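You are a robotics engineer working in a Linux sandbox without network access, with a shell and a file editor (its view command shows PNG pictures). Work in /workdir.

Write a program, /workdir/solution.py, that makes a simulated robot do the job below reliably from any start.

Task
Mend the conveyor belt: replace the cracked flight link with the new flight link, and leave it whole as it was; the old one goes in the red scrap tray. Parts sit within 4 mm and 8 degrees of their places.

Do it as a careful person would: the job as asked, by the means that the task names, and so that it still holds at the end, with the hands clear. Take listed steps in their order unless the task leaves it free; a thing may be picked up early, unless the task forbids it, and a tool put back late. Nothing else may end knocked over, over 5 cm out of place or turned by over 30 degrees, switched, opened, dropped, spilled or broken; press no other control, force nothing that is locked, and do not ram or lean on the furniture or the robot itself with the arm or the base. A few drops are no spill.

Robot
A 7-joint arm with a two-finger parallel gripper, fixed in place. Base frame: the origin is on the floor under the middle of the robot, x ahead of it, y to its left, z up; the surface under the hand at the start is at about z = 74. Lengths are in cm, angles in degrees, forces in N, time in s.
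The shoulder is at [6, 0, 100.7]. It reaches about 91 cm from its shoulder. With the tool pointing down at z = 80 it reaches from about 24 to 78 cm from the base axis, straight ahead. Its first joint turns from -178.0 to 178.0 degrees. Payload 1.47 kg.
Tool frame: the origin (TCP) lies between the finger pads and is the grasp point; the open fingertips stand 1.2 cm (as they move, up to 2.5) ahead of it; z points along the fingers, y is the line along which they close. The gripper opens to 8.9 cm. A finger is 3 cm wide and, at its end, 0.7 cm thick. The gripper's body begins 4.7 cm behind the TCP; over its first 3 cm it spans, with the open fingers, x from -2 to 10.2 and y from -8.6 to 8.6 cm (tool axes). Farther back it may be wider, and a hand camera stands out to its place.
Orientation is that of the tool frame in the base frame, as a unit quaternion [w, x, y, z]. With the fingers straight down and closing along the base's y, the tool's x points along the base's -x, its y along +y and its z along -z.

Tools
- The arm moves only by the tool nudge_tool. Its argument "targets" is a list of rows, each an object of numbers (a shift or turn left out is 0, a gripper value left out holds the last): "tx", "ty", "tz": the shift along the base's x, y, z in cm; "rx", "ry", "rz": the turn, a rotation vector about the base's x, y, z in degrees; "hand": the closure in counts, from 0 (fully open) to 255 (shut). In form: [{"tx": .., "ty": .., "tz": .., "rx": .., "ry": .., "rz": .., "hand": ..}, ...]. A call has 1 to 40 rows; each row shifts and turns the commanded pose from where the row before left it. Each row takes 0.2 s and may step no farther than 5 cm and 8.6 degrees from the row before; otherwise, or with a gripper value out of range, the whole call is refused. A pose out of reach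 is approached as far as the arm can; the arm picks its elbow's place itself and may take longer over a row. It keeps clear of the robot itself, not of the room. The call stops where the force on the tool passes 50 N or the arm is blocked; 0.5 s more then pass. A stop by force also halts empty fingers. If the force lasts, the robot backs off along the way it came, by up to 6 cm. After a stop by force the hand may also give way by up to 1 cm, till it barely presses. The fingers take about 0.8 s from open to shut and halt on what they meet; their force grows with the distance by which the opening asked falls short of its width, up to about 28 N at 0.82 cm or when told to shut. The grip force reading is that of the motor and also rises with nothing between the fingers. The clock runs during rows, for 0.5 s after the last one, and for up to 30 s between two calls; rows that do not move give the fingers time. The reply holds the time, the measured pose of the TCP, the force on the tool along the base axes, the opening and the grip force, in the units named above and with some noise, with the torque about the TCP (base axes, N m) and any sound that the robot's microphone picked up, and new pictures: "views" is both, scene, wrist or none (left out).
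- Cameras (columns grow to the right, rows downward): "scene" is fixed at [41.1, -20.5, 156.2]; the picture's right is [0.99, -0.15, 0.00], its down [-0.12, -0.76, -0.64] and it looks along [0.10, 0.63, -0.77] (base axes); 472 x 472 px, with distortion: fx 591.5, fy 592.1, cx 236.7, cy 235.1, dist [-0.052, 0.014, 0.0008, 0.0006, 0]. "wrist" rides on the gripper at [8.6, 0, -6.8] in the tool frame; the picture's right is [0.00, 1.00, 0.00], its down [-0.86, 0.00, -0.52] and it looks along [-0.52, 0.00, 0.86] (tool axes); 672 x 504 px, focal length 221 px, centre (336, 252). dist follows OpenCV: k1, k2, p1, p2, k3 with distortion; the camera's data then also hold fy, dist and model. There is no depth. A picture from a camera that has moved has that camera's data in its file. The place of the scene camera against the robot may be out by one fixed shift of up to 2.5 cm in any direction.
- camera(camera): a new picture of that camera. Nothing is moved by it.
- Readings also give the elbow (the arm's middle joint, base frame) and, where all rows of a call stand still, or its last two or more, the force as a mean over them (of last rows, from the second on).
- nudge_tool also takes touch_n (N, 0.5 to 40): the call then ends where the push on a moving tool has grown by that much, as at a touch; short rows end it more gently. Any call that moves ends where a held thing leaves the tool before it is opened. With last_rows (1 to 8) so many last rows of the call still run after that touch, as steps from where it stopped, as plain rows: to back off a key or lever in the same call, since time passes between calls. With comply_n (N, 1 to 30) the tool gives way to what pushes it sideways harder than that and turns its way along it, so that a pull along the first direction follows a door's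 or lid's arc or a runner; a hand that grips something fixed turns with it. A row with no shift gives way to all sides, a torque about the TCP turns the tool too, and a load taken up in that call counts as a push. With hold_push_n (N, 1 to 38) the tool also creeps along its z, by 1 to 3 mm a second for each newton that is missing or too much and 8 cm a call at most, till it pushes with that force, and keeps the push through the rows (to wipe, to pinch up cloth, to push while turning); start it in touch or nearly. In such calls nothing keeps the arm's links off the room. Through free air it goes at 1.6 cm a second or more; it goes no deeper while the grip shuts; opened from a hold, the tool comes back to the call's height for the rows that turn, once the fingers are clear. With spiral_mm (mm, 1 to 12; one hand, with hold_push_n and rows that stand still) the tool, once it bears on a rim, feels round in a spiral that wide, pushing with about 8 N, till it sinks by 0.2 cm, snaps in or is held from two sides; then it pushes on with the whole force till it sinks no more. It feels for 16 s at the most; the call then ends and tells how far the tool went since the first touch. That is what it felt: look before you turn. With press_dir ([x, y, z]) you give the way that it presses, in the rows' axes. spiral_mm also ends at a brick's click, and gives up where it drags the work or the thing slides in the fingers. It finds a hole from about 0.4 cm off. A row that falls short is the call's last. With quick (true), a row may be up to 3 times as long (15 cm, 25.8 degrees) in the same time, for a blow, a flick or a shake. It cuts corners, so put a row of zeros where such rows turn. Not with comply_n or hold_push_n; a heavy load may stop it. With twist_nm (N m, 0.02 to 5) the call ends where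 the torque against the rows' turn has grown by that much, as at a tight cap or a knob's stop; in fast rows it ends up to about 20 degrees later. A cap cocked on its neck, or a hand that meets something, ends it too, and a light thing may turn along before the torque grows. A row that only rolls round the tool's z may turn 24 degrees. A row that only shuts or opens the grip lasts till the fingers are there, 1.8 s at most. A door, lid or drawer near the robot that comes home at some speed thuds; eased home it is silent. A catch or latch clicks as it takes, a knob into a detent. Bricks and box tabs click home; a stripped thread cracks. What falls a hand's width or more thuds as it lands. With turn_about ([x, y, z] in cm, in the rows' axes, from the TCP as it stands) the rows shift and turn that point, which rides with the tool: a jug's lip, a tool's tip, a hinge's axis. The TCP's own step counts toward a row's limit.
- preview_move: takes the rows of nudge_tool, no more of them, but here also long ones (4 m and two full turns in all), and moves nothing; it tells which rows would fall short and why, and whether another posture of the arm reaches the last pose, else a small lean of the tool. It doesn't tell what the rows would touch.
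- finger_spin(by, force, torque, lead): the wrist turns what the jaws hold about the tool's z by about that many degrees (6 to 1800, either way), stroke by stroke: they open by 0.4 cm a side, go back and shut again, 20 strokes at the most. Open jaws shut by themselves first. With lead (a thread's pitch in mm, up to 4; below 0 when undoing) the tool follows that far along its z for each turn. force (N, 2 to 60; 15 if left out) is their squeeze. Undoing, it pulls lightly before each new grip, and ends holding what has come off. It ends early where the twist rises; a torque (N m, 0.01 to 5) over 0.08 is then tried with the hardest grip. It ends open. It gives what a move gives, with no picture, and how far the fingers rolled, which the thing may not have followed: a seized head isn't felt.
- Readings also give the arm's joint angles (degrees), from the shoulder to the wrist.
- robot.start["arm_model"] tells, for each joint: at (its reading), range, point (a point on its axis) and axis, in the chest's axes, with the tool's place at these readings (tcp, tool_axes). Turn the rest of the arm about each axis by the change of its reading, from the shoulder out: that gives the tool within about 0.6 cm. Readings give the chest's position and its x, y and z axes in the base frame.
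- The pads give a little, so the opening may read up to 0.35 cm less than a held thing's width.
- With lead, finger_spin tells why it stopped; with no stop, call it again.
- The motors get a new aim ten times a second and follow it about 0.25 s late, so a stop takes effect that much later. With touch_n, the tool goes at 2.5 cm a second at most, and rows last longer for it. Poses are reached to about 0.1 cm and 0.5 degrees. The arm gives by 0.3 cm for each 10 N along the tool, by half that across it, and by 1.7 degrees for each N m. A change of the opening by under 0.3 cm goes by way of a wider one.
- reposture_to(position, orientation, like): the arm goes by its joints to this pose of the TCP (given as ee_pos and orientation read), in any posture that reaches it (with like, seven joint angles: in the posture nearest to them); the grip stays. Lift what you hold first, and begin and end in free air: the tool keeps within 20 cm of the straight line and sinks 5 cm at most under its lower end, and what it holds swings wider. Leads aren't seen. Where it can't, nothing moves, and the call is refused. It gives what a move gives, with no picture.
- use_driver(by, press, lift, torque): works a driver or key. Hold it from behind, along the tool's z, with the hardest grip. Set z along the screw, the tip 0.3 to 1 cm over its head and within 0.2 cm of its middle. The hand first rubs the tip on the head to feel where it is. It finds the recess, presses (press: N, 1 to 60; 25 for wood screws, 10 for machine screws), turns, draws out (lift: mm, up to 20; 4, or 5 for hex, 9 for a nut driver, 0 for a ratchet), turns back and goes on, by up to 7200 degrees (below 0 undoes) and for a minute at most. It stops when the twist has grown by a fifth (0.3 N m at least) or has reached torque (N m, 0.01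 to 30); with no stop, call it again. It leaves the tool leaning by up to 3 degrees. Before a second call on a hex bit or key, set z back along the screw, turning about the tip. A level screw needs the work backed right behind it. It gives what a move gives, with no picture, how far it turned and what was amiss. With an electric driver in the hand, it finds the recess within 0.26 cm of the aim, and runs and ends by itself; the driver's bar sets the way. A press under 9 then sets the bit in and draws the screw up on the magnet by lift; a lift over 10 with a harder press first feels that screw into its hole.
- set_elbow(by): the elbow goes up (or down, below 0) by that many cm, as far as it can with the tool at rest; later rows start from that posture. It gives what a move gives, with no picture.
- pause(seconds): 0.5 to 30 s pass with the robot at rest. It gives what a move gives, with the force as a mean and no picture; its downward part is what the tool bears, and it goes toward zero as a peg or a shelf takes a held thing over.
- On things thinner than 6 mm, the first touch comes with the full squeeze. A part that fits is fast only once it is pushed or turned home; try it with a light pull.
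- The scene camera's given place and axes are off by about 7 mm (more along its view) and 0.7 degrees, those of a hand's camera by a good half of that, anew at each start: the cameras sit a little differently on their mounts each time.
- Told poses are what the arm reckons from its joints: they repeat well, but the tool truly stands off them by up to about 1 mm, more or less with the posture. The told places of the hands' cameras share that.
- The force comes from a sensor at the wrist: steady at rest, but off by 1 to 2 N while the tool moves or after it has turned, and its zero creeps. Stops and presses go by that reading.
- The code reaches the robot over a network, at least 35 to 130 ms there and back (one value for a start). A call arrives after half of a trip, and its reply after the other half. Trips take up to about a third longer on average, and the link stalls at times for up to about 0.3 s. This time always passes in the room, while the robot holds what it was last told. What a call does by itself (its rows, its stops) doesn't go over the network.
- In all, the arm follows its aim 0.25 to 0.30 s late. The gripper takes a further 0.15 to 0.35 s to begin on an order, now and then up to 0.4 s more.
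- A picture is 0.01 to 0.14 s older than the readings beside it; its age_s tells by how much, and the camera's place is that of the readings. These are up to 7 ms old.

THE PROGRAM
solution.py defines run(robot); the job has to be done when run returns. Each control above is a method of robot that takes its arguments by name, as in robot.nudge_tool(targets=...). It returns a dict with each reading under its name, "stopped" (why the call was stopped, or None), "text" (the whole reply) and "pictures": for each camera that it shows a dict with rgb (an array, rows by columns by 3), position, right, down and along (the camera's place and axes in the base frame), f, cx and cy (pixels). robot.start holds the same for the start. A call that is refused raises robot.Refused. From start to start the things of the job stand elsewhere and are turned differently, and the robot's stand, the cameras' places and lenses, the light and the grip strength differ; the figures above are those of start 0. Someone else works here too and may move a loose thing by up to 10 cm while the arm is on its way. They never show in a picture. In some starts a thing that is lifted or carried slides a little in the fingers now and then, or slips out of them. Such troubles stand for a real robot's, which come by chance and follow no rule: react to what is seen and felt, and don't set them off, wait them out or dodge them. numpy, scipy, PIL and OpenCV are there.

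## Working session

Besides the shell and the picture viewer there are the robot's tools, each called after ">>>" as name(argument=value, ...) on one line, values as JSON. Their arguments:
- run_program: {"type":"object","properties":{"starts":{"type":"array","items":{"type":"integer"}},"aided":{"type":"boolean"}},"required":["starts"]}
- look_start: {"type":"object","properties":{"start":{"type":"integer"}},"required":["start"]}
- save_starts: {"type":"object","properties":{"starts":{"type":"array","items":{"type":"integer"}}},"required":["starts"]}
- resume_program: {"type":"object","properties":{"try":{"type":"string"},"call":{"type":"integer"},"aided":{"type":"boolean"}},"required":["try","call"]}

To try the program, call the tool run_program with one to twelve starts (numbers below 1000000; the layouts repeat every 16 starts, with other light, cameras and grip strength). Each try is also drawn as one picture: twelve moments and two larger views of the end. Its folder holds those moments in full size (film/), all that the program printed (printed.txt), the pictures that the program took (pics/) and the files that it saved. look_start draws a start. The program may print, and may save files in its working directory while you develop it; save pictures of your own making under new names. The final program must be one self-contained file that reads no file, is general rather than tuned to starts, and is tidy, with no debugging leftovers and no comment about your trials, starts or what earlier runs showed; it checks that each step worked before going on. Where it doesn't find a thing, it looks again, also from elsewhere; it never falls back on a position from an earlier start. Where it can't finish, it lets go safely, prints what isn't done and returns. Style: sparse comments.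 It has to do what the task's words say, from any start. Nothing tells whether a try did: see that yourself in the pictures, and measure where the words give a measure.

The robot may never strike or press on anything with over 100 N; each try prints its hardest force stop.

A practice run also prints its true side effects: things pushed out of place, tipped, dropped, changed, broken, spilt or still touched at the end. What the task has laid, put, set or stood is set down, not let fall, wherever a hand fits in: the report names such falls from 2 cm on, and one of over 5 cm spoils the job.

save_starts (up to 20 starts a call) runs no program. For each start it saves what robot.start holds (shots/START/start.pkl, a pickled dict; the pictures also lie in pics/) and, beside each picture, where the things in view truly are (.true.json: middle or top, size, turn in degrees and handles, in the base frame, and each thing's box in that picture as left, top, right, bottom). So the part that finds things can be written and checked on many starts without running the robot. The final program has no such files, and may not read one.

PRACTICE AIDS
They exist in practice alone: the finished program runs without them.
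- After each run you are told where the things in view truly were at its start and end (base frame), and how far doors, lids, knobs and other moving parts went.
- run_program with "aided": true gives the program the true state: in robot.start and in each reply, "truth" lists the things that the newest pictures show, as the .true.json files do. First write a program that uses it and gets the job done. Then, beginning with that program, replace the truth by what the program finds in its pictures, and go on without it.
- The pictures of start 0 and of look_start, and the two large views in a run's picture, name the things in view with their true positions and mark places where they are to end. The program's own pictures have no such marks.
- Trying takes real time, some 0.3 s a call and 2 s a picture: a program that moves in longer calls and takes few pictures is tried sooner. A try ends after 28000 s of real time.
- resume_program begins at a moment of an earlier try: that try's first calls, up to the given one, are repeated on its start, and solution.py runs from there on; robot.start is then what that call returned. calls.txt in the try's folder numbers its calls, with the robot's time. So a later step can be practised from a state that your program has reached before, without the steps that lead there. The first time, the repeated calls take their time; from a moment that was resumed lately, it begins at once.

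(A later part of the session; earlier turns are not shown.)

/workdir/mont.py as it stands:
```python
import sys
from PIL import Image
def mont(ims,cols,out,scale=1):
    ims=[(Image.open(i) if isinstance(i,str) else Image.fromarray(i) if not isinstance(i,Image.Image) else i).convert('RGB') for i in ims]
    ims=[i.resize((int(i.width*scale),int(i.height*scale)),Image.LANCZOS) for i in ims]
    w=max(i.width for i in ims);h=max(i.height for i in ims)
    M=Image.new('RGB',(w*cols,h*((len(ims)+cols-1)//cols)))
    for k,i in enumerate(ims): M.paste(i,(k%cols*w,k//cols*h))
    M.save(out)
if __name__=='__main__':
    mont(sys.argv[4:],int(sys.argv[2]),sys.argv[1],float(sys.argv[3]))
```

View /workdir/pics/z.png

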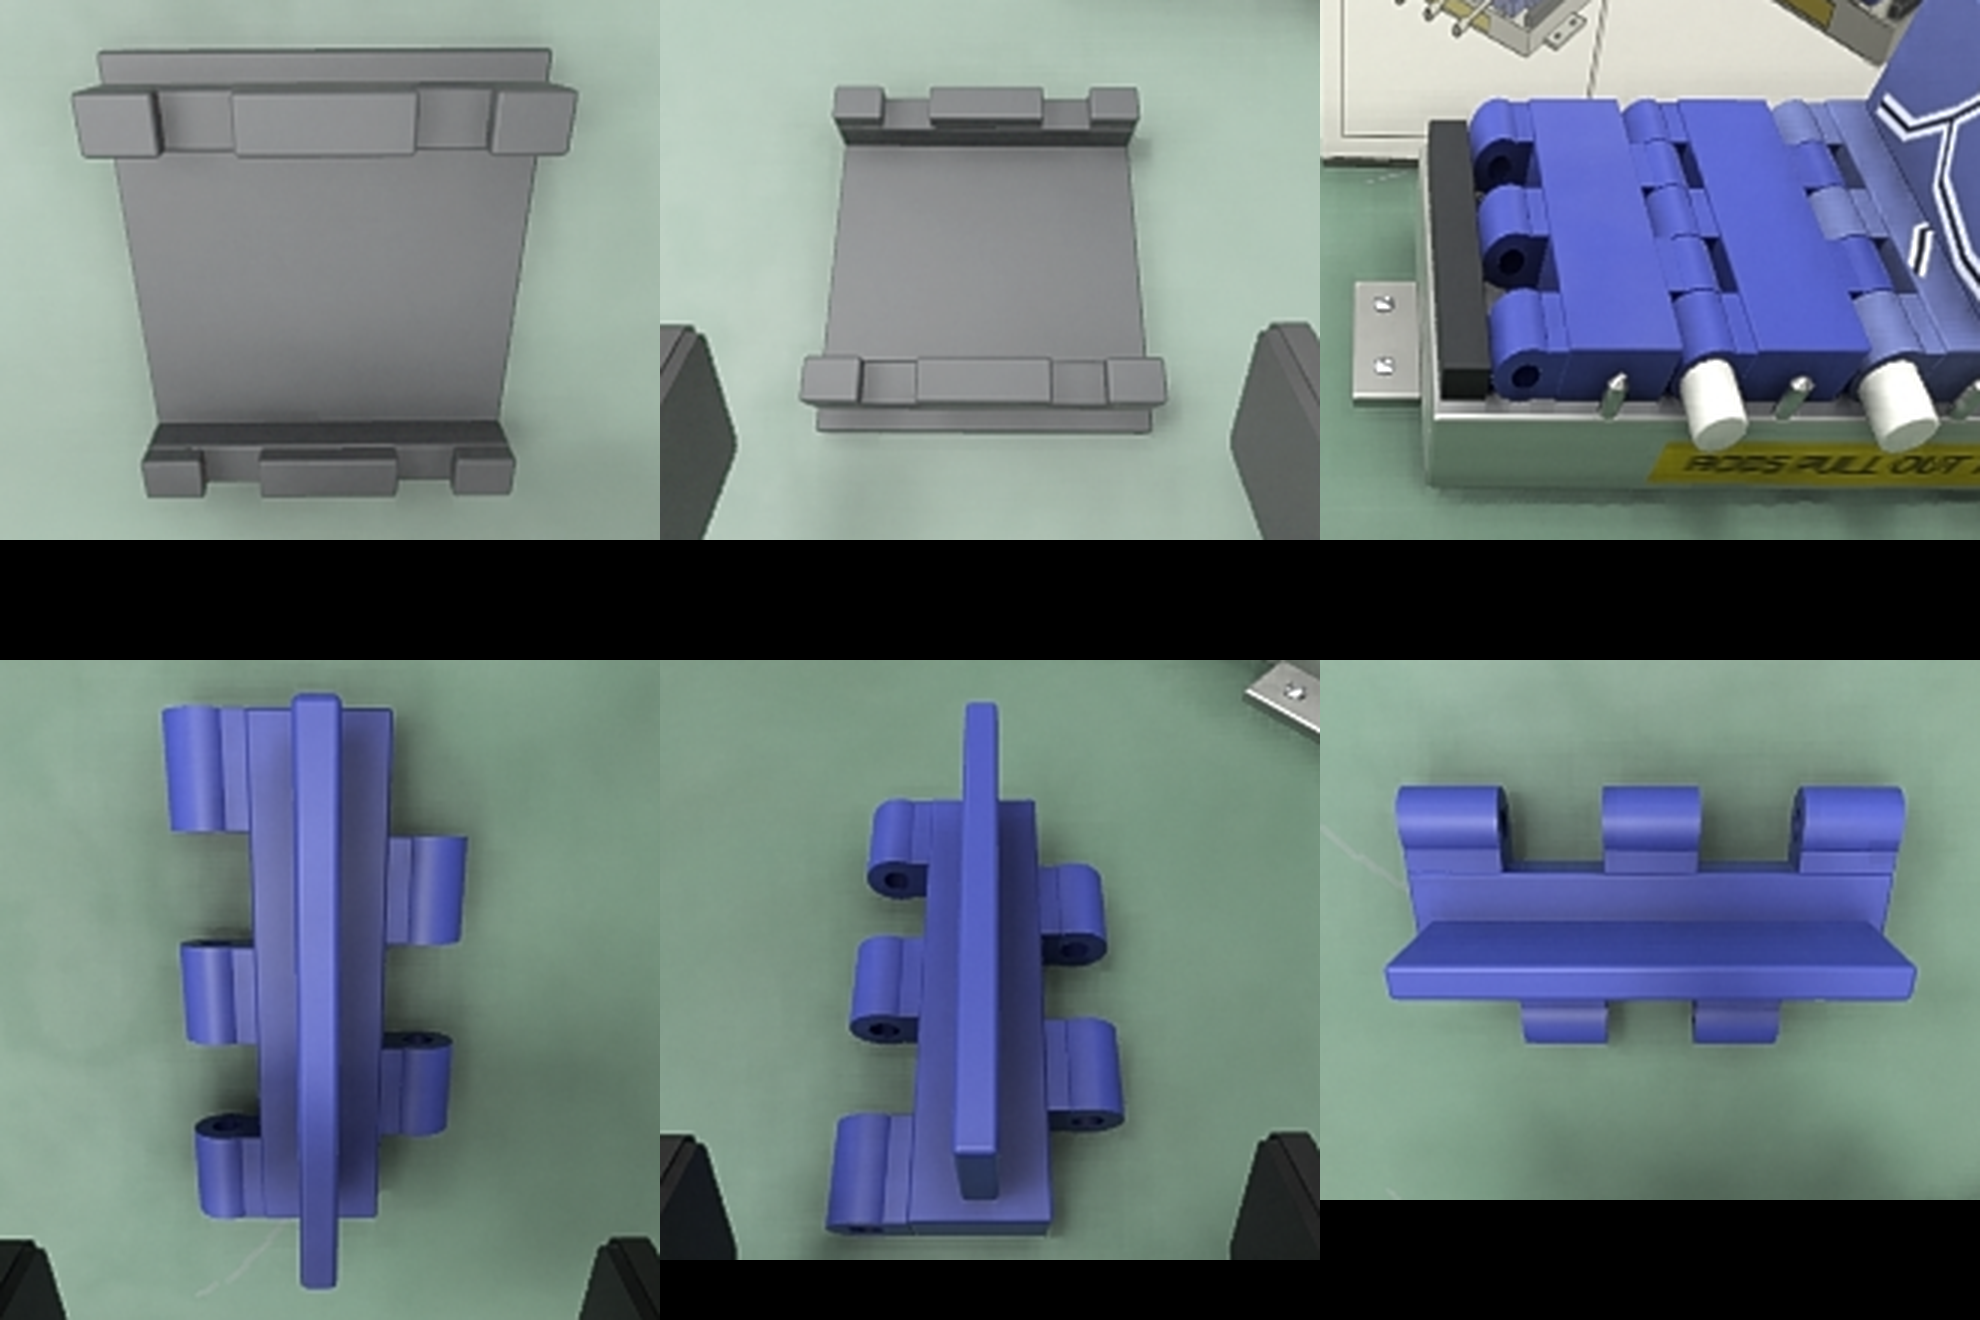

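```bash
cd /workdir; cat > exp_base.py <<'E'
import numpy as np, pickle, time
from scipy.spatial.transform import Rotation as Rot
np.set_printoptions(suppress=True,precision=3,linewidth=200)
def quat(q): return Rot.from_quat([q[1],q[2],q[3],q[0]]).as_matrix()
def Rz(a): return Rot.from_euler('z',a,degrees=True).as_matrix()
def down(yaw,pitch=0,roll=0):
    return Rz(yaw)@Rot.from_euler('y',pitch,degrees=True).as_matrix()@Rot.from_euler('x',roll,degrees=True).as_matrix()@np.diag([1.,-1,-1])
def H(gap): return float(np.interp(gap,[0,1.2,2.27,3.28,4.67,6.8,8.88],[255,220,190,160,120,60,0]))
class Arm:
    def __init__(s,robot):
        s.r=robot; s.o=robot.start; s.log=[]; s.cp=s.p; s.cR=s.R; s.B=np.eye(3); s.C=np.zeros(3)
    @property
    def p(s): return np.array(s.o['ee_pos'])
    @property
    def R(s): return quat(s.o['orientation'])
    def go(s,p=None,R=None,hand=None,step=4,still=1,tag='',**kw):
        p=s.cp if p is None else np.array(p); R=s.cR if R is None else R
        d=p-s.cp; rv=Rot.from_matrix(R@s.cR.T).as_rotvec(degrees=True)
        n=int(max(1,np.ceil(np.linalg.norm(d)/step),np.ceil(np.linalg.norm(rv)/8)))
        row=dict(zip(['tx','ty','tz','rx','ry','rz'],map(float,np.r_[d,rv]/n)))
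        if hand is not None: row['hand']=hand
        s.o=s.r.nudge_tool(targets=[row]*n+[{}]*still,**kw)
        s.cp,s.cR=p,R
        print(tag,'at',(s.B.T@(s.p-s.C)).round(2),'err',(s.B.T@(s.p-p)).round(2),(s.B.T@Rot.from_matrix(s.R@R.T).as_rotvec(degrees=True)).round(2),s.o['stopped'],'F',(s.B.T@s.o['wrist_force']).round(1),(s.B.T@s.o['ft_torque']).round(2),s.o['finger_gap'],s.o['grasp_force'],s.o['t'],{k:v for k,v in s.o.items() if k not in KN})
        if s.o['stopped']: s.cp=s.p; 
        if s.o.get('pictures'):
            s.log.append(dict(s.o,tag=tag))
            pickle.dump(s.log,open('log.pkl','wb'))
            if s.o.get('truth'): print('     ',[(t['name'][:5],(s.B.T@(np.array(t['centre'])-s.C)).round(1).tolist(),t['yaw'],t['tilt']) for t in s.o['truth'] if 'link' in t['name'] or 'rod' in t['name']])
        return s.o
KN=['stopped', 'text', 't', 'ee_pos', 'orientation', 'wrist_force', 'ft_torque', 'finger_gap', 'grasp_force', 'joint angles', 'elbow', "joints allow a turn about the tool's z of", 'chest position', 'chest axes', 'truth', 'pictures']
E
cat exp_base.py - > solution.py <<'E'
def run(robot):
    a=Arm(robot)
    T=robot.start['truth']
    c=[t for t in T if t['name']=='cracked flight link'][0]
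    yaw=c['yaw']; B=Rz(yaw); C=B@np.round(B.T@np.array(c['centre'])); C[2]=0; a.B=B; a.C=C
    W=lambda x,y,z: C+B@np.array([x,y,z])
    Y=yaw+90
    a.go(W(-10,-25,100),down(Y+70))
    a.go(W(0,-18,90),down(Y),views='wrist')
    a.go(W(0,-18,77.5),hand=H(1.3),still=3)
    a.go(W(0,-18,75.5),step=0.1,touch_n=2)
    a.go(still=3)
    a.go(W(0,-18,80),still=3)
    for i in range(8): a.go(a.cp+B@[0.02,0,0],tag='small x')
    for i in range(8): a.go(a.cp+B@[0,0,-0.02],tag='small z')
    for x,xr in ((-2.5,-19.15),(2.5,-14.85)):
        a.go(W(x,-7.75,84),hand=H(2.3),views='wrist')
        a.go(W(x,-7.75,79.65),step=1,touch_n=4,views='wrist')
        a.go(hand=255,still=3,views='wrist',tag='grip')
        for y in (-8.5,-10,-14,-18,-20.5):
            a.go(W(x,y,79.65),step=0.5,still=2,tag='pull')
        a.go(views='both')
        a.go(W(xr,-22.5,80),views='both')
        a.go(W(xr,-22.5,77.8),step=.1,touch_n=1,views='wrist',tag='lay')
        a.go(hand=H(2.3),still=2,views='wrist')
        a.go(W(xr,-22.5,85),views='wrist')
    a.go(W(-17,-19,84),down(Y,-15),hand=0,views='wrist')
    a.go(W(0,-11,83),down(Y,-30),views='wrist')
    a.go(W(0,-5,90),down(Y),views='wrist')
    a.go(W(0,0,88),hand=H(3),views='both')
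    a.go(W(0,0,82),step=1,touch_n=4,views='both')
    a.go(hand=255,still=3,views='wrist',tag='grip')
    a.go(W(0,0,86),step=.5,views='both')
    a.go(W(0,-5,90),views='both')
E
```

```text
(no output)
```

>>> run_program(starts=[0], aided=true)

```text
start 0: the program ran to its end; ended at 105 s after 56 calls; force stops 0; side effects: cracked link is still touched; picture: runs/003_start0/film.png
truly, at the start (base frame, cm): flat belt link middle [43.1, 50.2, 77.9], turned -45.0 degrees; flat belt link middle [46.7, 46.7, 77.9], turned -45.0 degrees; flat belt link middle [53.7, 39.6, 77.9], turned -45.0 degrees; flat belt link middle [57.3, 36.1, 77.9], turned -45.0 degrees; new flight link middle [27.2, 66.7, 76.7], turned -89.0 degrees; white hinge rod middle [44.1, 47.7, 77.8], turned -45.0 degrees; white hinge rod middle [47.7, 44.2, 77.8], turned -45.0 degrees; white hinge rod middle [51.2, 40.6, 77.8], turned -45.0 degrees; white hinge rod middle [54.7, 37.1, 77.8], turned -45.0 degrees; cracked flight link middle [50.2, 43.2, 79.7], turned -45.0 degrees; scrap tray top [67.2, 19.1, 74.4], turned -45.0 degrees; rod rest middle [26.9, 43.9, 75.1], turned -45.0 degrees
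truly, at the end (base frame, cm): flat belt link middle [43.1, 50.3, 77.9], turned -45.0 degrees; flat belt link middle [46.6, 46.7, 77.9], turned -46.0 degrees; flat belt link middle [53.7, 39.6, 77.9], turned -45.0 degrees; flat belt link middle [57.3, 36.1, 77.9], turned -45.0 degrees; new flight link middle [27.2, 66.7, 76.7], turned -89.0 degrees; white hinge rod middle [44.1, 47.8, 77.8], turned -46.0 degrees; white hinge rod middle [25.7, 45.5, 75.9], turned -45.0 degrees; white hinge rod middle [28.5, 42.4, 75.9], turned -45.0 degrees; white hinge rod middle [54.7, 37.1, 77.8], turned -45.0 degrees; cracked flight link middle [46.5, 39.6, 87.7], turned -45.0 degrees; scrap tray top [67.2, 19.1, 74.4], turned -45.0 degrees; rod rest middle [26.9, 43.9, 75.1], turned -45.0 degrees; belt leaflet middle [65.9, 55.5, 87.3], turned -47.0 degrees; red scrap tray middle [67.2, 19.1, 76.0], turned -45.0 degrees
.0, 90), ('white', [-14.8, -15.9, 75.9], -45.0, 90), ('white', [7.4, -1.1, 77.8], -45.0, 90), ('crack', [0.0, -0.0, 79.7], -45.0, 0), ('rod r', [-17.0, -15.9, 75.1], -45.0, 0)]
 at [-0.02  0.03 81.98] err [-0.02  0.03 -0.02] [ 0.02 -0.26  0.03] None F [ 0.2 -0.1 -0.6] [0.01 0.04 0.  ] 3.01 0.0 98.9 {}
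      [('flat ', [-10.1, 0.0, 77.9], -45.0, 0), ('flat ', [-5.1, -0.0, 77.9], -46.0, 0), ('flat ', [5.0, -0.0, 77.9], -45.0, 0), ('flat ', [10.0, 0.0, 77.9], -45.0, 0), ('white', [-7.6, -1.0, 77.8], -46.0, 90), ('white', [-19.0, -15.7, 75.9], -45.0, 90), ('white', [-14.8, -15.9, 75.9], -45.0, 90), ('white', [7.4, -1.1, 77.8], -45.0, 90), ('crack', [0.0, -0.0, 79.7], -45.0, 0), ('rod r', [-17.0, -15.9, 75.1], -45.0, 0)]
grip at [-0.01  0.04 81.99] err [-0.01  0.04 -0.01] [ 0.02 -0.26  0.03] None F [ 0.7  0.1 -0.4] [-0.    0.11 -0.01] 0.8 27.8 101.1 {'mean force': [0.4, -0.44, -0.53]}
      [('flat ', [-10.1, 0.0, 77.9], -45.0, 0), ('flat ', [-5.1, -0.0, 77.9], -46.0, 0), ('flat ', [5.0, -0.0, 77.9], -45.0, 0), ('flat ', [10.0, 0.0, 77.9], -45.0, 0), ('white', [-7.6, -1.0, 77.8], -46.0, 90), ('white', [-19.0, -15.7, 75.9], -45.0, 90), ('white', [-14.8, -15.9, 75.9], -45.0, 90), ('white', [7.4, -1.1, 77.8], -45.0, 90), ('crack', [-0.1, -0.0, 79.7], -45.0, 0), ('rod r', [-17.0, -15.9, 75.1], -45.0, 0)]
 at [ 0.03  0.03 85.99] err [ 0.03  0.03 -0.01] [ 0.02 -0.26  0.03] None F [ 0.4 -0.5 -1.6] [0.07 0.06 0.  ] 0.8 27.8 103.6 {}
      [('flat ', [-10.1, 0.0, 77.9], -45.0, 0), ('flat ', [-5.1, -0.0, 77.9], -46.0, 0), ('flat ', [5.0, -0.0, 77.9], -45.0, 0), ('flat ', [10.0, 0.0, 77.9], -45.0, 0), ('new f', [-32.9, 0.4, 76.7], -89.0, 0), ('white', [-7.6, -1.0, 77.8], -46.0, 90), ('white', [-19.0, -15.7, 75.9], -45.0, 90), ('white', [-14.8, -15.9, 75.9], -45.0, 90), ('white', [7.4, -1.1, 77.8], -45.0, 90), ('crack', [0.0, -0.0, 83.7], -45.0, 0), ('rod r', [-17.0, -15.9, 75.1], -45.0, 0)]
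 at [-0.01 -5.01 89.95] err [-0.01 -0.01 -0.05] [ 0.02 -0.26  0.03] None F [ 0.5 -0.1 -1.3] [0.01 0.08 0.  ] 0.8 28.0 104.9 {}
      [('flat ', [-10.1, 0.0, 77.9], -45.0, 0), ('flat ', [-5.1, -0.0, 77.9], -46.0, 0), ('flat ', [5.0, -0.0, 77.9], -45.0, 0), ('flat ', [10.0, 0.0, 77.9], -45.0, 0), ('new f', [-32.9, 0.4, 76.7], -89.0, 0), ('white', [-7.6, -1.0, 77.8], -46.0, 90), ('white', [-19.0, -15.7, 75.9], -45.0, 90), ('white', [-14.8, -15.9, 75.9], -45.0, 90), ('white', [7.4, -1.1, 77.8], -45.0, 90), ('crack', [-0.1, -5.1, 87.7], -45.0, 0), ('rod r', [-17.0, -15.9, 75.1], -45.0, 0)]
```

```bash
cd /workdir; grep -v "^      " runs/003_start0/printed.txt | cut -c1-200 | sed 's/None//; s/mean force/mf/' | head -46; ls runs/003_start0/pics/*png | xargs -n1 basename | tr '\n' ' '; python3 -c "
import pickle
from mont import mont
L=pickle.load(open('runs/003_start0/log.pkl','rb'))
mont([L[i]['pictures']['wrist']['rgb'] for i in (3,4,6,17,18,22)],3,'pics/z.png')
"
```

```text
 at [ -9.99 -24.97 100.  ] err [0.01 0.03 0.  ] [ 0.14 -0.09 -0.09]  F [-1.  -0.1  2.4] [ 0.03 -0.14  0.  ] 8.88 0.1 2.6 {}
 at [  0.14 -17.95  89.98] err [ 0.14  0.05 -0.02] [-0.02  0.26 -0.33]  F [-2.3 -1.1  3.9] [ 0.13 -0.35  0.  ] 8.88 0.1 5.3 {}
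 at [  0.07 -17.98  77.52] err [0.07 0.02 0.02] [-0.19 -0.17 -0.23]  F [-2.4 -0.4  3.5] [ 0.07 -0.35 -0.01] 1.28 0.0 7.4 {'mf': [-1.94, 1.45, 3.31]}
 at [  0.07 -17.95  76.53] err [0.07 0.05 1.03] [-0.19 -0.17 -0.23] stopped in row 12: the force on the tool changed by as much as was asked; the commanded pose now lies on the row's line, as far alon
 at [  0.06 -17.95  76.53] err [-0.01  0.01  0.  ] [-0.19 -0.17 -0.23]  F [-0.1  0.1 -0.1] [-0.01 -0.01  0.  ] 1.28 0.0 11.9 {'mf': [-0.14, -0.01, -0.15]}
 at [  0.01 -18.02  79.98] err [ 0.01 -0.02 -0.02] [-0.19 -0.17 -0.23]  F [0.1 0.2 0. ] [-0.03 -0.    0.  ] 1.28 0.0 13.4 {'mf': [-0.35, -0.04, 0.4]}
small x at [  0.01 -18.02  79.98] err [-0.01 -0.02 -0.02] [-0.19 -0.17 -0.23]  F [-0.1  0.1  0. ] [ 0.01 -0.02  0.  ] 1.28 0.1 14.4 {}
small x at [  0.01 -18.02  79.98] err [-0.03 -0.02 -0.02] [-0.19 -0.17 -0.23]  F [-0.1  0.2 -0.1] [-0.04 -0.01  0.  ] 1.28 0.1 15.5 {}
small x at [  0.01 -18.02  79.98] err [-0.05 -0.02 -0.02] [-0.19 -0.17 -0.23]  F [-0.1  0.2 -0.1] [-0.04 -0.01  0.  ] 1.28 0.1 16.5 {}
small x at [  0.01 -18.02  79.98] err [-0.07 -0.02 -0.02] [-0.19 -0.17 -0.23]  F [-0.1  0.2 -0.1] [-0.02 -0.01  0.  ] 1.28 0.0 17.6 {}
small x at [  0.01 -18.02  79.98] err [-0.09 -0.02 -0.02] [-0.19 -0.17 -0.23]  F [-0.3 -0.   0.1] [ 0.   -0.04  0.  ] 1.28 0.0 18.7 {}
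small x at [  0.01 -18.02  79.98] err [-0.11 -0.02 -0.02] [-0.19 -0.17 -0.23]  F [-0.1 -0.   0. ] [-0.01 -0.02  0.  ] 1.28 0.0 19.8 {}
small x at [  0.11 -17.98  79.97] err [-0.03  0.02 -0.03] [-0.19 -0.17 -0.23]  F [-0.3 -0.1  0.3] [ 0.02 -0.04  0.  ] 1.28 0.1 20.8 {}
small x at [  0.11 -17.98  79.98] err [-0.05  0.02 -0.02] [-0.19 -0.17 -0.23]  F [-0.1  0.3  0.3] [-0.04 -0.01  0.  ] 1.28 0.1 21.9 {}
small z at [  0.11 -17.98  79.98] err [-0.05  0.02  0.  ] [-0.19 -0.17 -0.23]  F [-0.   0.3  0.3] [-0.03 -0.    0.  ] 1.28 0.0 22.9 {}
small z at [  0.11 -17.98  79.98] err [-0.05  0.02  0.02] [-0.19 -0.17 -0.23]  F [-0.   0.1  0.3] [-0.03 -0.01  0.  ] 1.28 0.1 24.0 {}
small z at [  0.11 -17.98  79.98] err [-0.05  0.02  0.04] [-0.19 -0.17 -0.23]  F [-0.1  0.1  0.4] [-0.01 -0.01  0.  ] 1.28 0.1 25.0 {}
small z at [  0.11 -17.98  79.98] err [-0.05  0.02  0.06] [-0.19 -0.17 -0.23]  F [-0.1 -0.1  0.4] [ 0.02 -0.02  0.  ] 1.28 0.1 26.1 {}
small z at [  0.1  -17.98  79.88] err [-0.06  0.02 -0.02] [-0.19 -0.17 -0.23]  F [-0.4  0.1  0.6] [-0.01 -0.05  0.  ] 1.28 0.1 27.1 {}
small z at [  0.1  -17.98  79.89] err [-0.06  0.02  0.01] [-0.19 -0.17 -0.23]  F [-0.2 -0.2  0.4] [ 0.04 -0.04  0.01] 1.28 0.1 28.2 {}
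small z at [  0.1  -17.98  79.89] err [-0.06  0.02  0.03] [-0.19 -0.17 -0.23]  F [-0.1  0.1  0.6] [-0.01 -0.02  0.  ] 1.28 0.0 29.2 {}
small z at [  0.09 -17.97  79.89] err [-0.07  0.03  0.05] [-0.19 -0.17 -0.23]  F [-0.2  0.2  0.4] [-0.04 -0.04  0.  ] 1.28 0.1 30.3 {}
 at [-2.6  -7.71 84.05] err [-0.1   0.04  0.05] [-0.04 -0.11 -0.08]  F [-0.2  0.1  0.7] [-0.01 -0.04  0.  ] 2.27 0.1 31.8 {}
 at [-2.57 -7.78 79.67] err [-0.07 -0.03  0.02] [-0.04 -0.11 -0.08]  F [ 0.6  0.2 -0.3] [-0.03  0.1  -0.01] 2.27 0.0 34.4 {}
grip at [-2.57 -7.78 79.68] err [-0.07 -0.03  0.03] [-0.04 -0.11 -0.08]  F [ 0.5  0.1 -0.3] [-0.01  0.06  0.  ] 1.28 28.4 36.5 {'mf': [0.39, -0.37, -0.3]}
pull at [-2.58 -8.54 79.67] err [-0.08 -0.04  0.02] [-0.04 -0.11 -0.08]  F [ 0.9  0.2 -0.1] [-0.05  0.09 -0.01] 1.28 27.5 37.9 {'mf': [0.59, -0.33, -0.22]}
pull at [ -2.57 -10.1   79.66] err [-0.07 -0.1   0.01] [-0.04 -0.11 -0.08]  F [ 0.1  0.4 -0.5] [-0.08  0.04  0.  ] 1.28 27.9 39.8 {'mf': [0.31, 0.13, -0.39]}
pull at [ -2.56 -14.03  79.64] err [-0.06 -0.03 -0.01] [-0.04 -0.11 -0.08]  F [ 0.3  0.  -0.2] [-0.    0.04  0.01] 1.28 27.7 42.4 {'mf': [-0.13, -0.08, -0.17]}
pull at [ -2.55 -17.96  79.64] err [-0.05  0.04 -0.01] [-0.04 -0.11 -0.08]  F [ 0.5  0.4 -0.4] [-0.05  0.08  0.  ] 1.28 28.0 45.3 {'mf': [0.38, 0.0, -0.46]}
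pull at [ -2.58 -20.45  79.63] err [-0.08  0.05 -0.02] [-0.04 -0.11 -0.08]  F [ 0.1  0.3 -0.1] [-0.05  0.04  0.  ] 1.28 28.4 47.3 {'mf': [0.35, 0.23, -0.21]}
 at [ -2.57 -20.44  79.62] err [-0.07  0.06 -0.03] [-0.04 -0.11 -0.08]  F [ 0.2  0.4 -0.1] [-0.06  0.03  0.  ] 1.28 27.9 48.4 {'mf': [0.36, 0.13, -0.11]}
 at [-19.28 -22.43  80.03] err [-0.13  0.07  0.03] [-0.04 -0.11 -0.08]  F [ 0.1  0.6 -0.5] [-0.08  0.01  0.  ] 1.28 27.8 50.3 {}
lay at [-19.22 -22.45  77.76] err [-0.07  0.05 -0.04] [-0.04 -0.11 -0.08]  F [ 0.  -0.3  0.1] [ 0.04 -0.01  0.  ] 1.28 27.9 55.8 {}
 at [-19.22 -22.46  77.76] err [-0.07  0.04 -0.04] [-0.04 -0.11 -0.08]  F [-0.1 -0.1  0.2] [ 0.02 -0.02  0.  ] 2.24 0.1 57.4 {'mf': [-0.19, -0.08, 0.16]}
 at [-19.21 -22.49  84.91] err [-0.06  0.01 -0.09] [ 0.06 -0.15 -0.08]  F [-0.2 -0.5 -0.1] [ 0.06 -0.02 -0.01] 2.24 0.1 58.7 {}
 at [ 2.52 -7.68 83.93] err [ 0.02  0.07 -0.07] [-0.04 -0.11 -0.08]  F [-0.1 -0.1 -0.3] [ 0.02 -0.01  0.  ] 2.24 0.2 61.0 {}
 at [ 2.47 -7.69 79.56] err [-0.03  0.06 -0.09] [-0.04 -0.11 -0.08]  F [0.1 0.1 0.3] [-0.02  0.02  0.  ] 2.24 0.1 63.6 {}
grip at [ 2.46 -7.68 79.56] err [-0.04  0.07 -0.09] [-0.04 -0.11 -0.08]  F [0.4 0.1 0.5] [-0.01  0.05  0.  ] 1.28 27.9 65.5 {'mf': [0.35, -0.08, 0.44]}
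pull at [ 2.45 -8.44 79.56] err [-0.05  0.06 -0.09] [-0.04 -0.11 -0.08]  F [ 0.3 -0.3  0.7] [0.05 0.04 0.  ] 1.28 28.1 67.0 {'mf': [-0.07, -0.39, 0.58]}
pull at [ 2.52 -9.97 79.56] err [ 0.02  0.03 -0.09] [-0.04 -0.11 -0.08]  F [0.2 0.1 0.4] [-0.02  0.04 -0.01] 1.28 27.6 68.9 {'mf': [0.09, -0.08, 0.31]}
pull at [  2.48 -13.93  79.61] err [-0.02  0.07 -0.04] [-0.04 -0.11 -0.08]  F [ 0.4 -0.3  0.5] [0.04 0.05 0.  ] 1.28 27.5 71.5 {'mf': [0.02, -0.42, 0.49]}
pull at [  2.5  -17.91  79.57] err [ 0.    0.09 -0.08] [-0.04 -0.11 -0.08]  F [0.1 0.  0.1] [-0.01  0.02  0.  ] 1.28 27.8 74.4 {'mf': [0.02, -0.27, 0.27]}
pull at [  2.47 -20.38  79.59] err [-0.03  0.12 -0.06] [-0.04 -0.11 -0.08]  F [-0.1  0.1  0.7] [-0.01 -0.01  0.  ] 1.28 28.0 76.4 {'mf': [0.01, -0.13, 0.54]}
 at [  2.47 -20.38  79.59] err [-0.03  0.12 -0.06] [-0.04 -0.11 -0.08]  F [ 0.2 -0.1  0.5] [-0.    0.03  0.  ] 1.28 27.6 77.5 {'mf': [0.07, -0.17, 0.64]}
 at [-14.93 -22.4   79.91] err [-0.08  0.1  -0.09] [-0.04 -0.11 -0.08]  F [ 0.  -0.1  0.4] [0.02 0.01 0.  ] 1.28 27.6 79.4 {}
lay at [-14.84 -22.4   77.65] err [ 0.01  0.1  -0.15] [-0.04 -0.11 -0.08] stopped in row 24: the force on the tool changed by as much as was asked; the commanded pose now lies on the row's line, as fa
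000_scene.png 000_wrist.png 002_wrist.png 028_wrist.png 030_wrist.png 031_wrist.png 039_scene.png 039_wrist.png 040_scene.png 040_wrist.png 041_wrist.png 043_wrist.png 044_wrist.png 045_wrist.png 047_wrist.png 048_wrist.png 056_scene.png 056_wrist.png 057_scene.png 057_wrist.png 058_wrist.png 060_wrist.png 061_wrist.png 062_wrist.png 064_wrist.png 065_wrist.png 066_scene.png 066_wrist.png 067_scene.png 067_wrist.png 068_wrist.png 069_scene.png 069_wrist.png 070_scene.png 070_wrist.png 
```

View /workdir/pics/z.png

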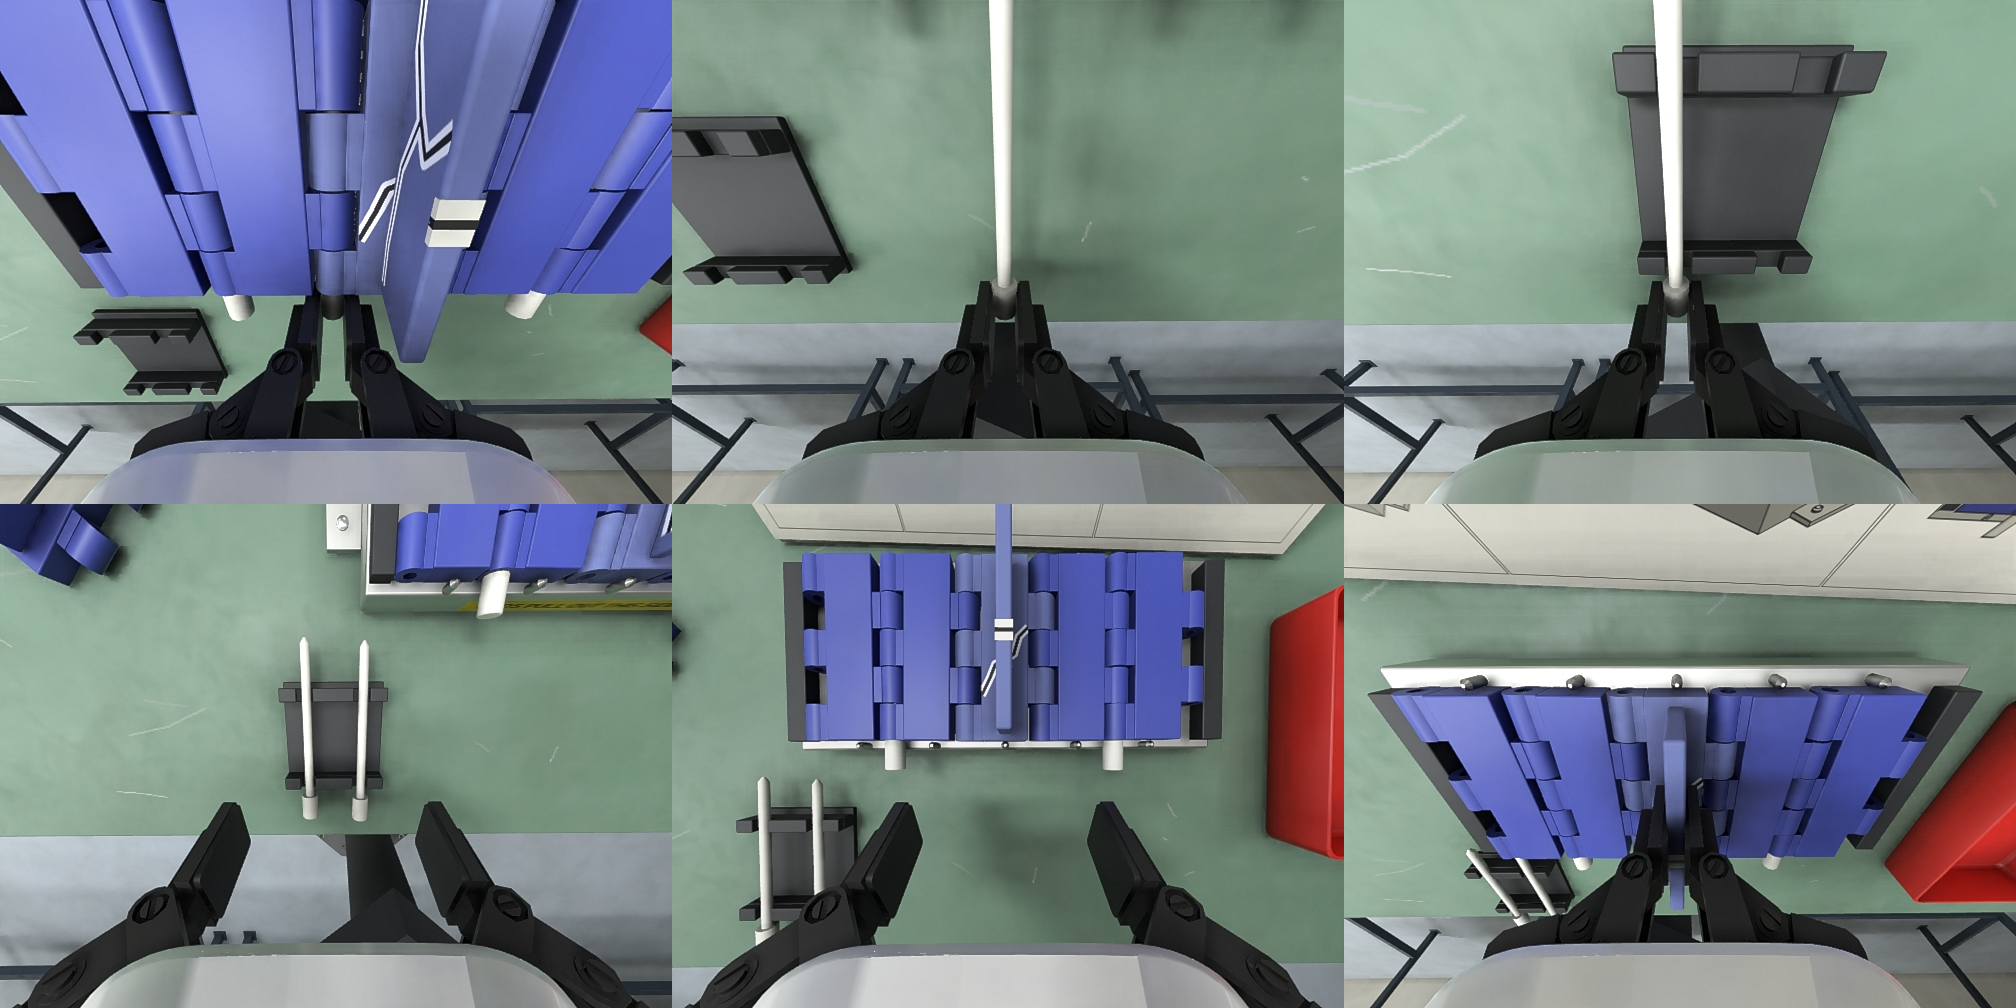

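```bash
cd /workdir; grep -m1 stopped runs/003_start0/printed.txt; grep "^lay" runs/003_start0/printed.txt | tail -1 | cut -c200-;  cat exp_base.py - > solution.py <<'E'
def run(robot):
    a=Arm(robot)
    yaw=-45; B=Rz(yaw); C=B@np.array([5,66,0]); a.B=B; a.C=C
    W=lambda x,y,z: C+B@np.array([x,y,z])
    Y=yaw+90
    a.cp=W(0,-5,90); a.cR=down(Y)
    a.go(W(29,-5,90),views='both')
    a.go(W(29,-5,81))
    a.go(W(29,-5,79),step=.15,touch_n=2,views='both',tag='tray')
    a.go(hand=H(3),still=2)
    a.go(W(29,-5,92),views='wrist')
    a.go(W(0,-5,90),hand=0,views='wrist',tag='gap')
    a.go(W(0,-8,84),down(Y,-15),views='wrist',tag='gap')
    N=np.array([27.2,66.7,0]); ny=-89
    V=lambda x,y,z: N+Rz(ny)@np.array([x,y,z])
    a.go(V(0,0,87),down(ny+90),hand=H(3),views='wrist')
    a.go(V(0,0,79),step=1,touch_n=4,views='wrist')
    a.go(hand=255,still=3,views='wrist',tag='grip')
    a.go(V(0,0,88),views='wrist')
    a.go(W(0,0,88),down(Y),views='wrist')
    a.go(W(0,0,84.3),views='wrist')
    a.go(W(0,0,81.8),step=.15,touch_n=2,views='wrist',tag='set')
    a.go(hand=H(3),still=2,views='wrist')
    a.go(W(0,0,88))
    a.go(W(0,-7,86),views='wrist')
    for x,xr in ((2.5,-14.8),(-2.5,-19.0)):
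        a.go(W(xr,-22.5,84),hand=H(2.3),views='wrist')
        a.go(W(xr,-22.5,77.7),step=1,touch_n=4,views='wrist')
        a.go(hand=255,still=3,views='wrist',tag='grip')
        a.go(W(xr,-22.5,80),views='wrist')
        a.go(W(x,-20.5,79.65),views='both')
        for y in (-18.5,-14,-9,-7):
            a.go(W(x,y,79.65),step=0.3,touch_n=4,tag='push')
        a.go(still=3,views='wrist')
        a.go(hand=H(2.3),still=2)
        a.go(W(x,-8,86),views='wrist')
    a.go(W(0,-11,83),down(Y,-30),hand=0,views='wrist')
E
sed -i "s/s.o\['stopped'\],'F'/(s.o['stopped'] or '')[:18],'F'/" solution.py exp_base.py; echo "    print('.'*2500)" >> solution.py
```

```text
 at [  0.07 -17.95  76.53] err [0.07 0.05 1.03] [-0.19 -0.17 -0.23] stopped in row 12: the force on the tool changed by as much as was asked; the commanded pose now lies on the row's line, as far along as the tool got F [ 0.  -0.3  0.3] [0. 0. 0.] 1.28 0.0 10.4 {'stopped in row 12': "the force on the tool changed by as much as was asked; the commanded pose now lies on the row's line, as far along as the tool got"}
ar along as the tool got F [0.3 0.3 0. ] [-0.05  0.05  0.  ] 1.28 27.8 85.0 {'stopped in row 24': "the force on the tool changed by as much as was asked; the commanded pose now lies on the row's line, as far along as the tool got"}
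```

>>> resume_program(try="003_start0", call=56, aided=true)

```text
start 0: the program ran to its end; ended at 196 s after 42 calls; force stops 0; side effects: none; picture: runs/004_start0/film.png
truly, at the start (base frame, cm): flat belt link middle [43.1, 50.2, 77.9], turned -45.0 degrees; flat belt link middle [46.7, 46.7, 77.9], turned -45.0 degrees; flat belt link middle [53.7, 39.6, 77.9], turned -45.0 degrees; flat belt link middle [57.3, 36.1, 77.9], turned -45.0 degrees; new flight link middle [27.2, 66.7, 76.7], turned -89.0 degrees; white hinge rod middle [44.1, 47.7, 77.8], turned -45.0 degrees; white hinge rod middle [47.7, 44.2, 77.8], turned -45.0 degrees; white hinge rod middle [51.2, 40.6, 77.8], turned -45.0 degrees; white hinge rod middle [54.7, 37.1, 77.8], turned -45.0 degrees; cracked flight link middle [50.2, 43.2, 79.7], turned -45.0 degrees; scrap tray top [67.2, 19.1, 74.4], turned -45.0 degrees; rod rest middle [26.9, 43.9, 75.1], turned -45.0 degrees
truly, at the end (base frame, cm): flat belt link middle [43.2, 50.0, 77.9], turned -43.0 degrees; flat belt link middle [46.8, 46.6, 77.9], turned -43.0 degrees; flat belt link middle [53.7, 39.7, 77.9], turned -45.0 degrees; flat belt link middle [57.3, 36.1, 77.9], turned -45.0 degrees; new flight link middle [49.8, 43.9, 80.6], turned -43.0 degrees; white hinge rod middle [44.3, 47.5, 77.8], turned 137.0 degrees; white hinge rod middle [45.7, 42.5, 79.1], turned -45.0 degrees; white hinge rod middle [51.2, 40.7, 77.8], turned -45.0 degrees; white hinge rod middle [54.7, 37.1, 77.8], turned -45.0 degrees; cracked flight link middle [67.1, 19.1, 77.1], turned -45.0 degrees; scrap tray top [67.2, 19.1, 74.4], turned -45.0 degrees; rod rest middle [26.9, 43.9, 75.1], turned -45.0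 degrees; belt leaflet middle [65.9, 55.5, 87.3], turned -47.0 degrees; red scrap tray middle [67.2, 19.1, 76.0], turned -45.0 degrees
.........................................................................................................................................................................................................................................................................................................................................................................................................................................................................................................................................................................................................................................................................................................................................................................................................................................................................................................................................................................................................................................................................................................................................................................................................................................................................................................................................................................................................................................................................................................................................................................................................................................................................................................................................................................................................................................................................................................................................................................................................................................................................................................................................................................................................................................................................................................................................................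..........................................................................................................................................................................................................................................
```

```bash
cd /workdir; grep -v "^      " runs/004_start0/printed.txt | cut -c1-170 | sed "s/None//; s/mean force/mf/; s/{'stopped.*//" | grep -v '^ at' | head -40; grep -A1 "^set" runs/004_start0/printed.txt | tail -1; python3 -c "
import pickle
from mont import mont
L=pickle.load(open('runs/004_start0/log.pkl','rb'))
mont([L[i]['pictures']['wrist']['rgb'] for i in (2,3,8,10,11,13)],3,'pics/z.png')
"
```

```text
tray at [29.   -4.96 79.39] err [0.   0.04 0.39] [ 0.02 -0.26  0.03] stopped in row 14: F [-0.   0.6  0. ] [-0.05  0.02  0.  ] 0.8 27.7 112.3 
gap at [-0.01 -5.07 89.96] err [-0.01 -0.07 -0.04] [-0.04 -0.11 -0.23]  F [-0.1 -0.1 -0.2] [0.01 0.01 0.  ] 8.88 0.1 118.5 {}
gap at [-0.01 -7.99 84.  ] err [-0.01  0.01  0.  ] [-0.2  -0.26 -0.23]  F [-0.2 -0.4  0.2] [ 0.05 -0.04 -0.02] 8.88 0.1 119.7 {}
grip at [-32.99   0.31  78.97] err [-0.06 -0.09 -0.03] [-0.24 -0.08  0.15]  F [-0.1  0.4 -0.2] [-0.05 -0.01  0.02] 0.8 28.2 128.6 {'mf': [0.03, 0.26, -0.11]}
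set at [-0.01  0.02 83.73] err [-0.01  0.02  1.93] [-0.11  0.04 -0.33] stopped in row 6:  F [0.  0.  0.1] [0.01 0.04 0.01] 0.8 28.0 135.8 
grip at [-14.77 -22.54  77.66] err [ 0.03 -0.04 -0.04] [-0.04 -0.11 -0.08]  F [-0.1  0.1  0.2] [ 0.   -0.01  0.01] 1.28 28.2 147.8 {'mf': [-0.1, 0.12, 0.09]}
push at [  2.47 -18.51  79.65] err [-0.03 -0.01  0.  ] [-0.04 -0.11 -0.08]  F [ 0.4 -0.2 -0.5] [0.02 0.06 0.  ] 1.28 27.6 153.1 {}
push at [  2.48 -14.06  79.69] err [-0.02 -0.06  0.04] [-0.04 -0.11 -0.08]  F [0.1 0.3 0.1] [-0.04  0.01  0.  ] 1.28 28.0 156.9 {}
push at [ 2.49 -8.99 79.65] err [-0.01  0.01  0.  ] [-0.04 -0.11 -0.08]  F [-0.1  0.1  0.1] [-0.01 -0.01  0.01] 1.28 28.2 161.2 {}
push at [ 2.5  -7.71 79.68] err [ 0.   -0.71  0.03] [-0.15 -0.06 -0.08] stopped in row 7:  F [-0.1 -0.4  0.2] [-0.03 -0.03  0.  ] 1.28 28.0 163.2 
grip at [-19.04 -22.53  77.61] err [-0.04 -0.03 -0.09] [-0.15 -0.06 -0.08]  F [-0.4 -0.4 -0.2] [ 0.05 -0.06  0.01] 1.28 28.3 175.6 {'mf': [-0.44, -0.04, -0.18]}
push at [ -2.55 -18.48  79.56] err [-0.05  0.02 -0.09] [-0.15 -0.06 -0.08]  F [0.6 0.  0.2] [-0.    0.07  0.  ] 1.28 27.6 181.1 {}
push at [ -2.54 -13.91  79.6 ] err [-0.04  0.09 -0.05] [-0.04 -0.11 -0.08]  F [-0.2  0.1  0.1] [ 0.04 -0.01  0.  ] 1.28 28.1 185.2 {}
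push at [ -2.5  -10.73  79.67] err [-0.   -1.73  0.02] [-0.04 -0.11 -0.08] stopped in row 13: F [0.1 0.  0.6] [-0.01  0.01  0.  ] 1.28 27.6 188.4 
push at [ -2.55 -10.6   79.67] err [-0.05 -3.6   0.02] [-0.04 -0.11 -0.08] stopped in row 3:  F [-0.1 -0.  -0.1] [-0.01 -0.02  0.  ] 1.28 27.9 189.5 
..........................................................................................................................................................................
      [('flat ', [-10.1, 0.0, 77.9], -45.0, 0), ('flat ', [-5.1, -0.0, 77.9], -46.0, 0), ('flat ', [5.0, -0.0, 77.9], -45.0, 0), ('flat ', [10.0, 0.0, 77.9], -45.0, 0), ('new f', [-0.1, 0.2, 81.4], -45.0, 0), ('white', [-7.6, -1.0, 77.8], -46.0, 90), ('white', [-19.0, -15.7, 75.9], -45.0, 90), ('white', [-14.8, -15.9, 75.9], -45.0, 90), ('white', [7.4, -1.1, 77.8], -45.0, 90), ('crack', [28.9, -5.0, 77.1], -45.0, 0), ('rod r', [-17.0, -15.9, 75.1], -45.0, 0)]
```

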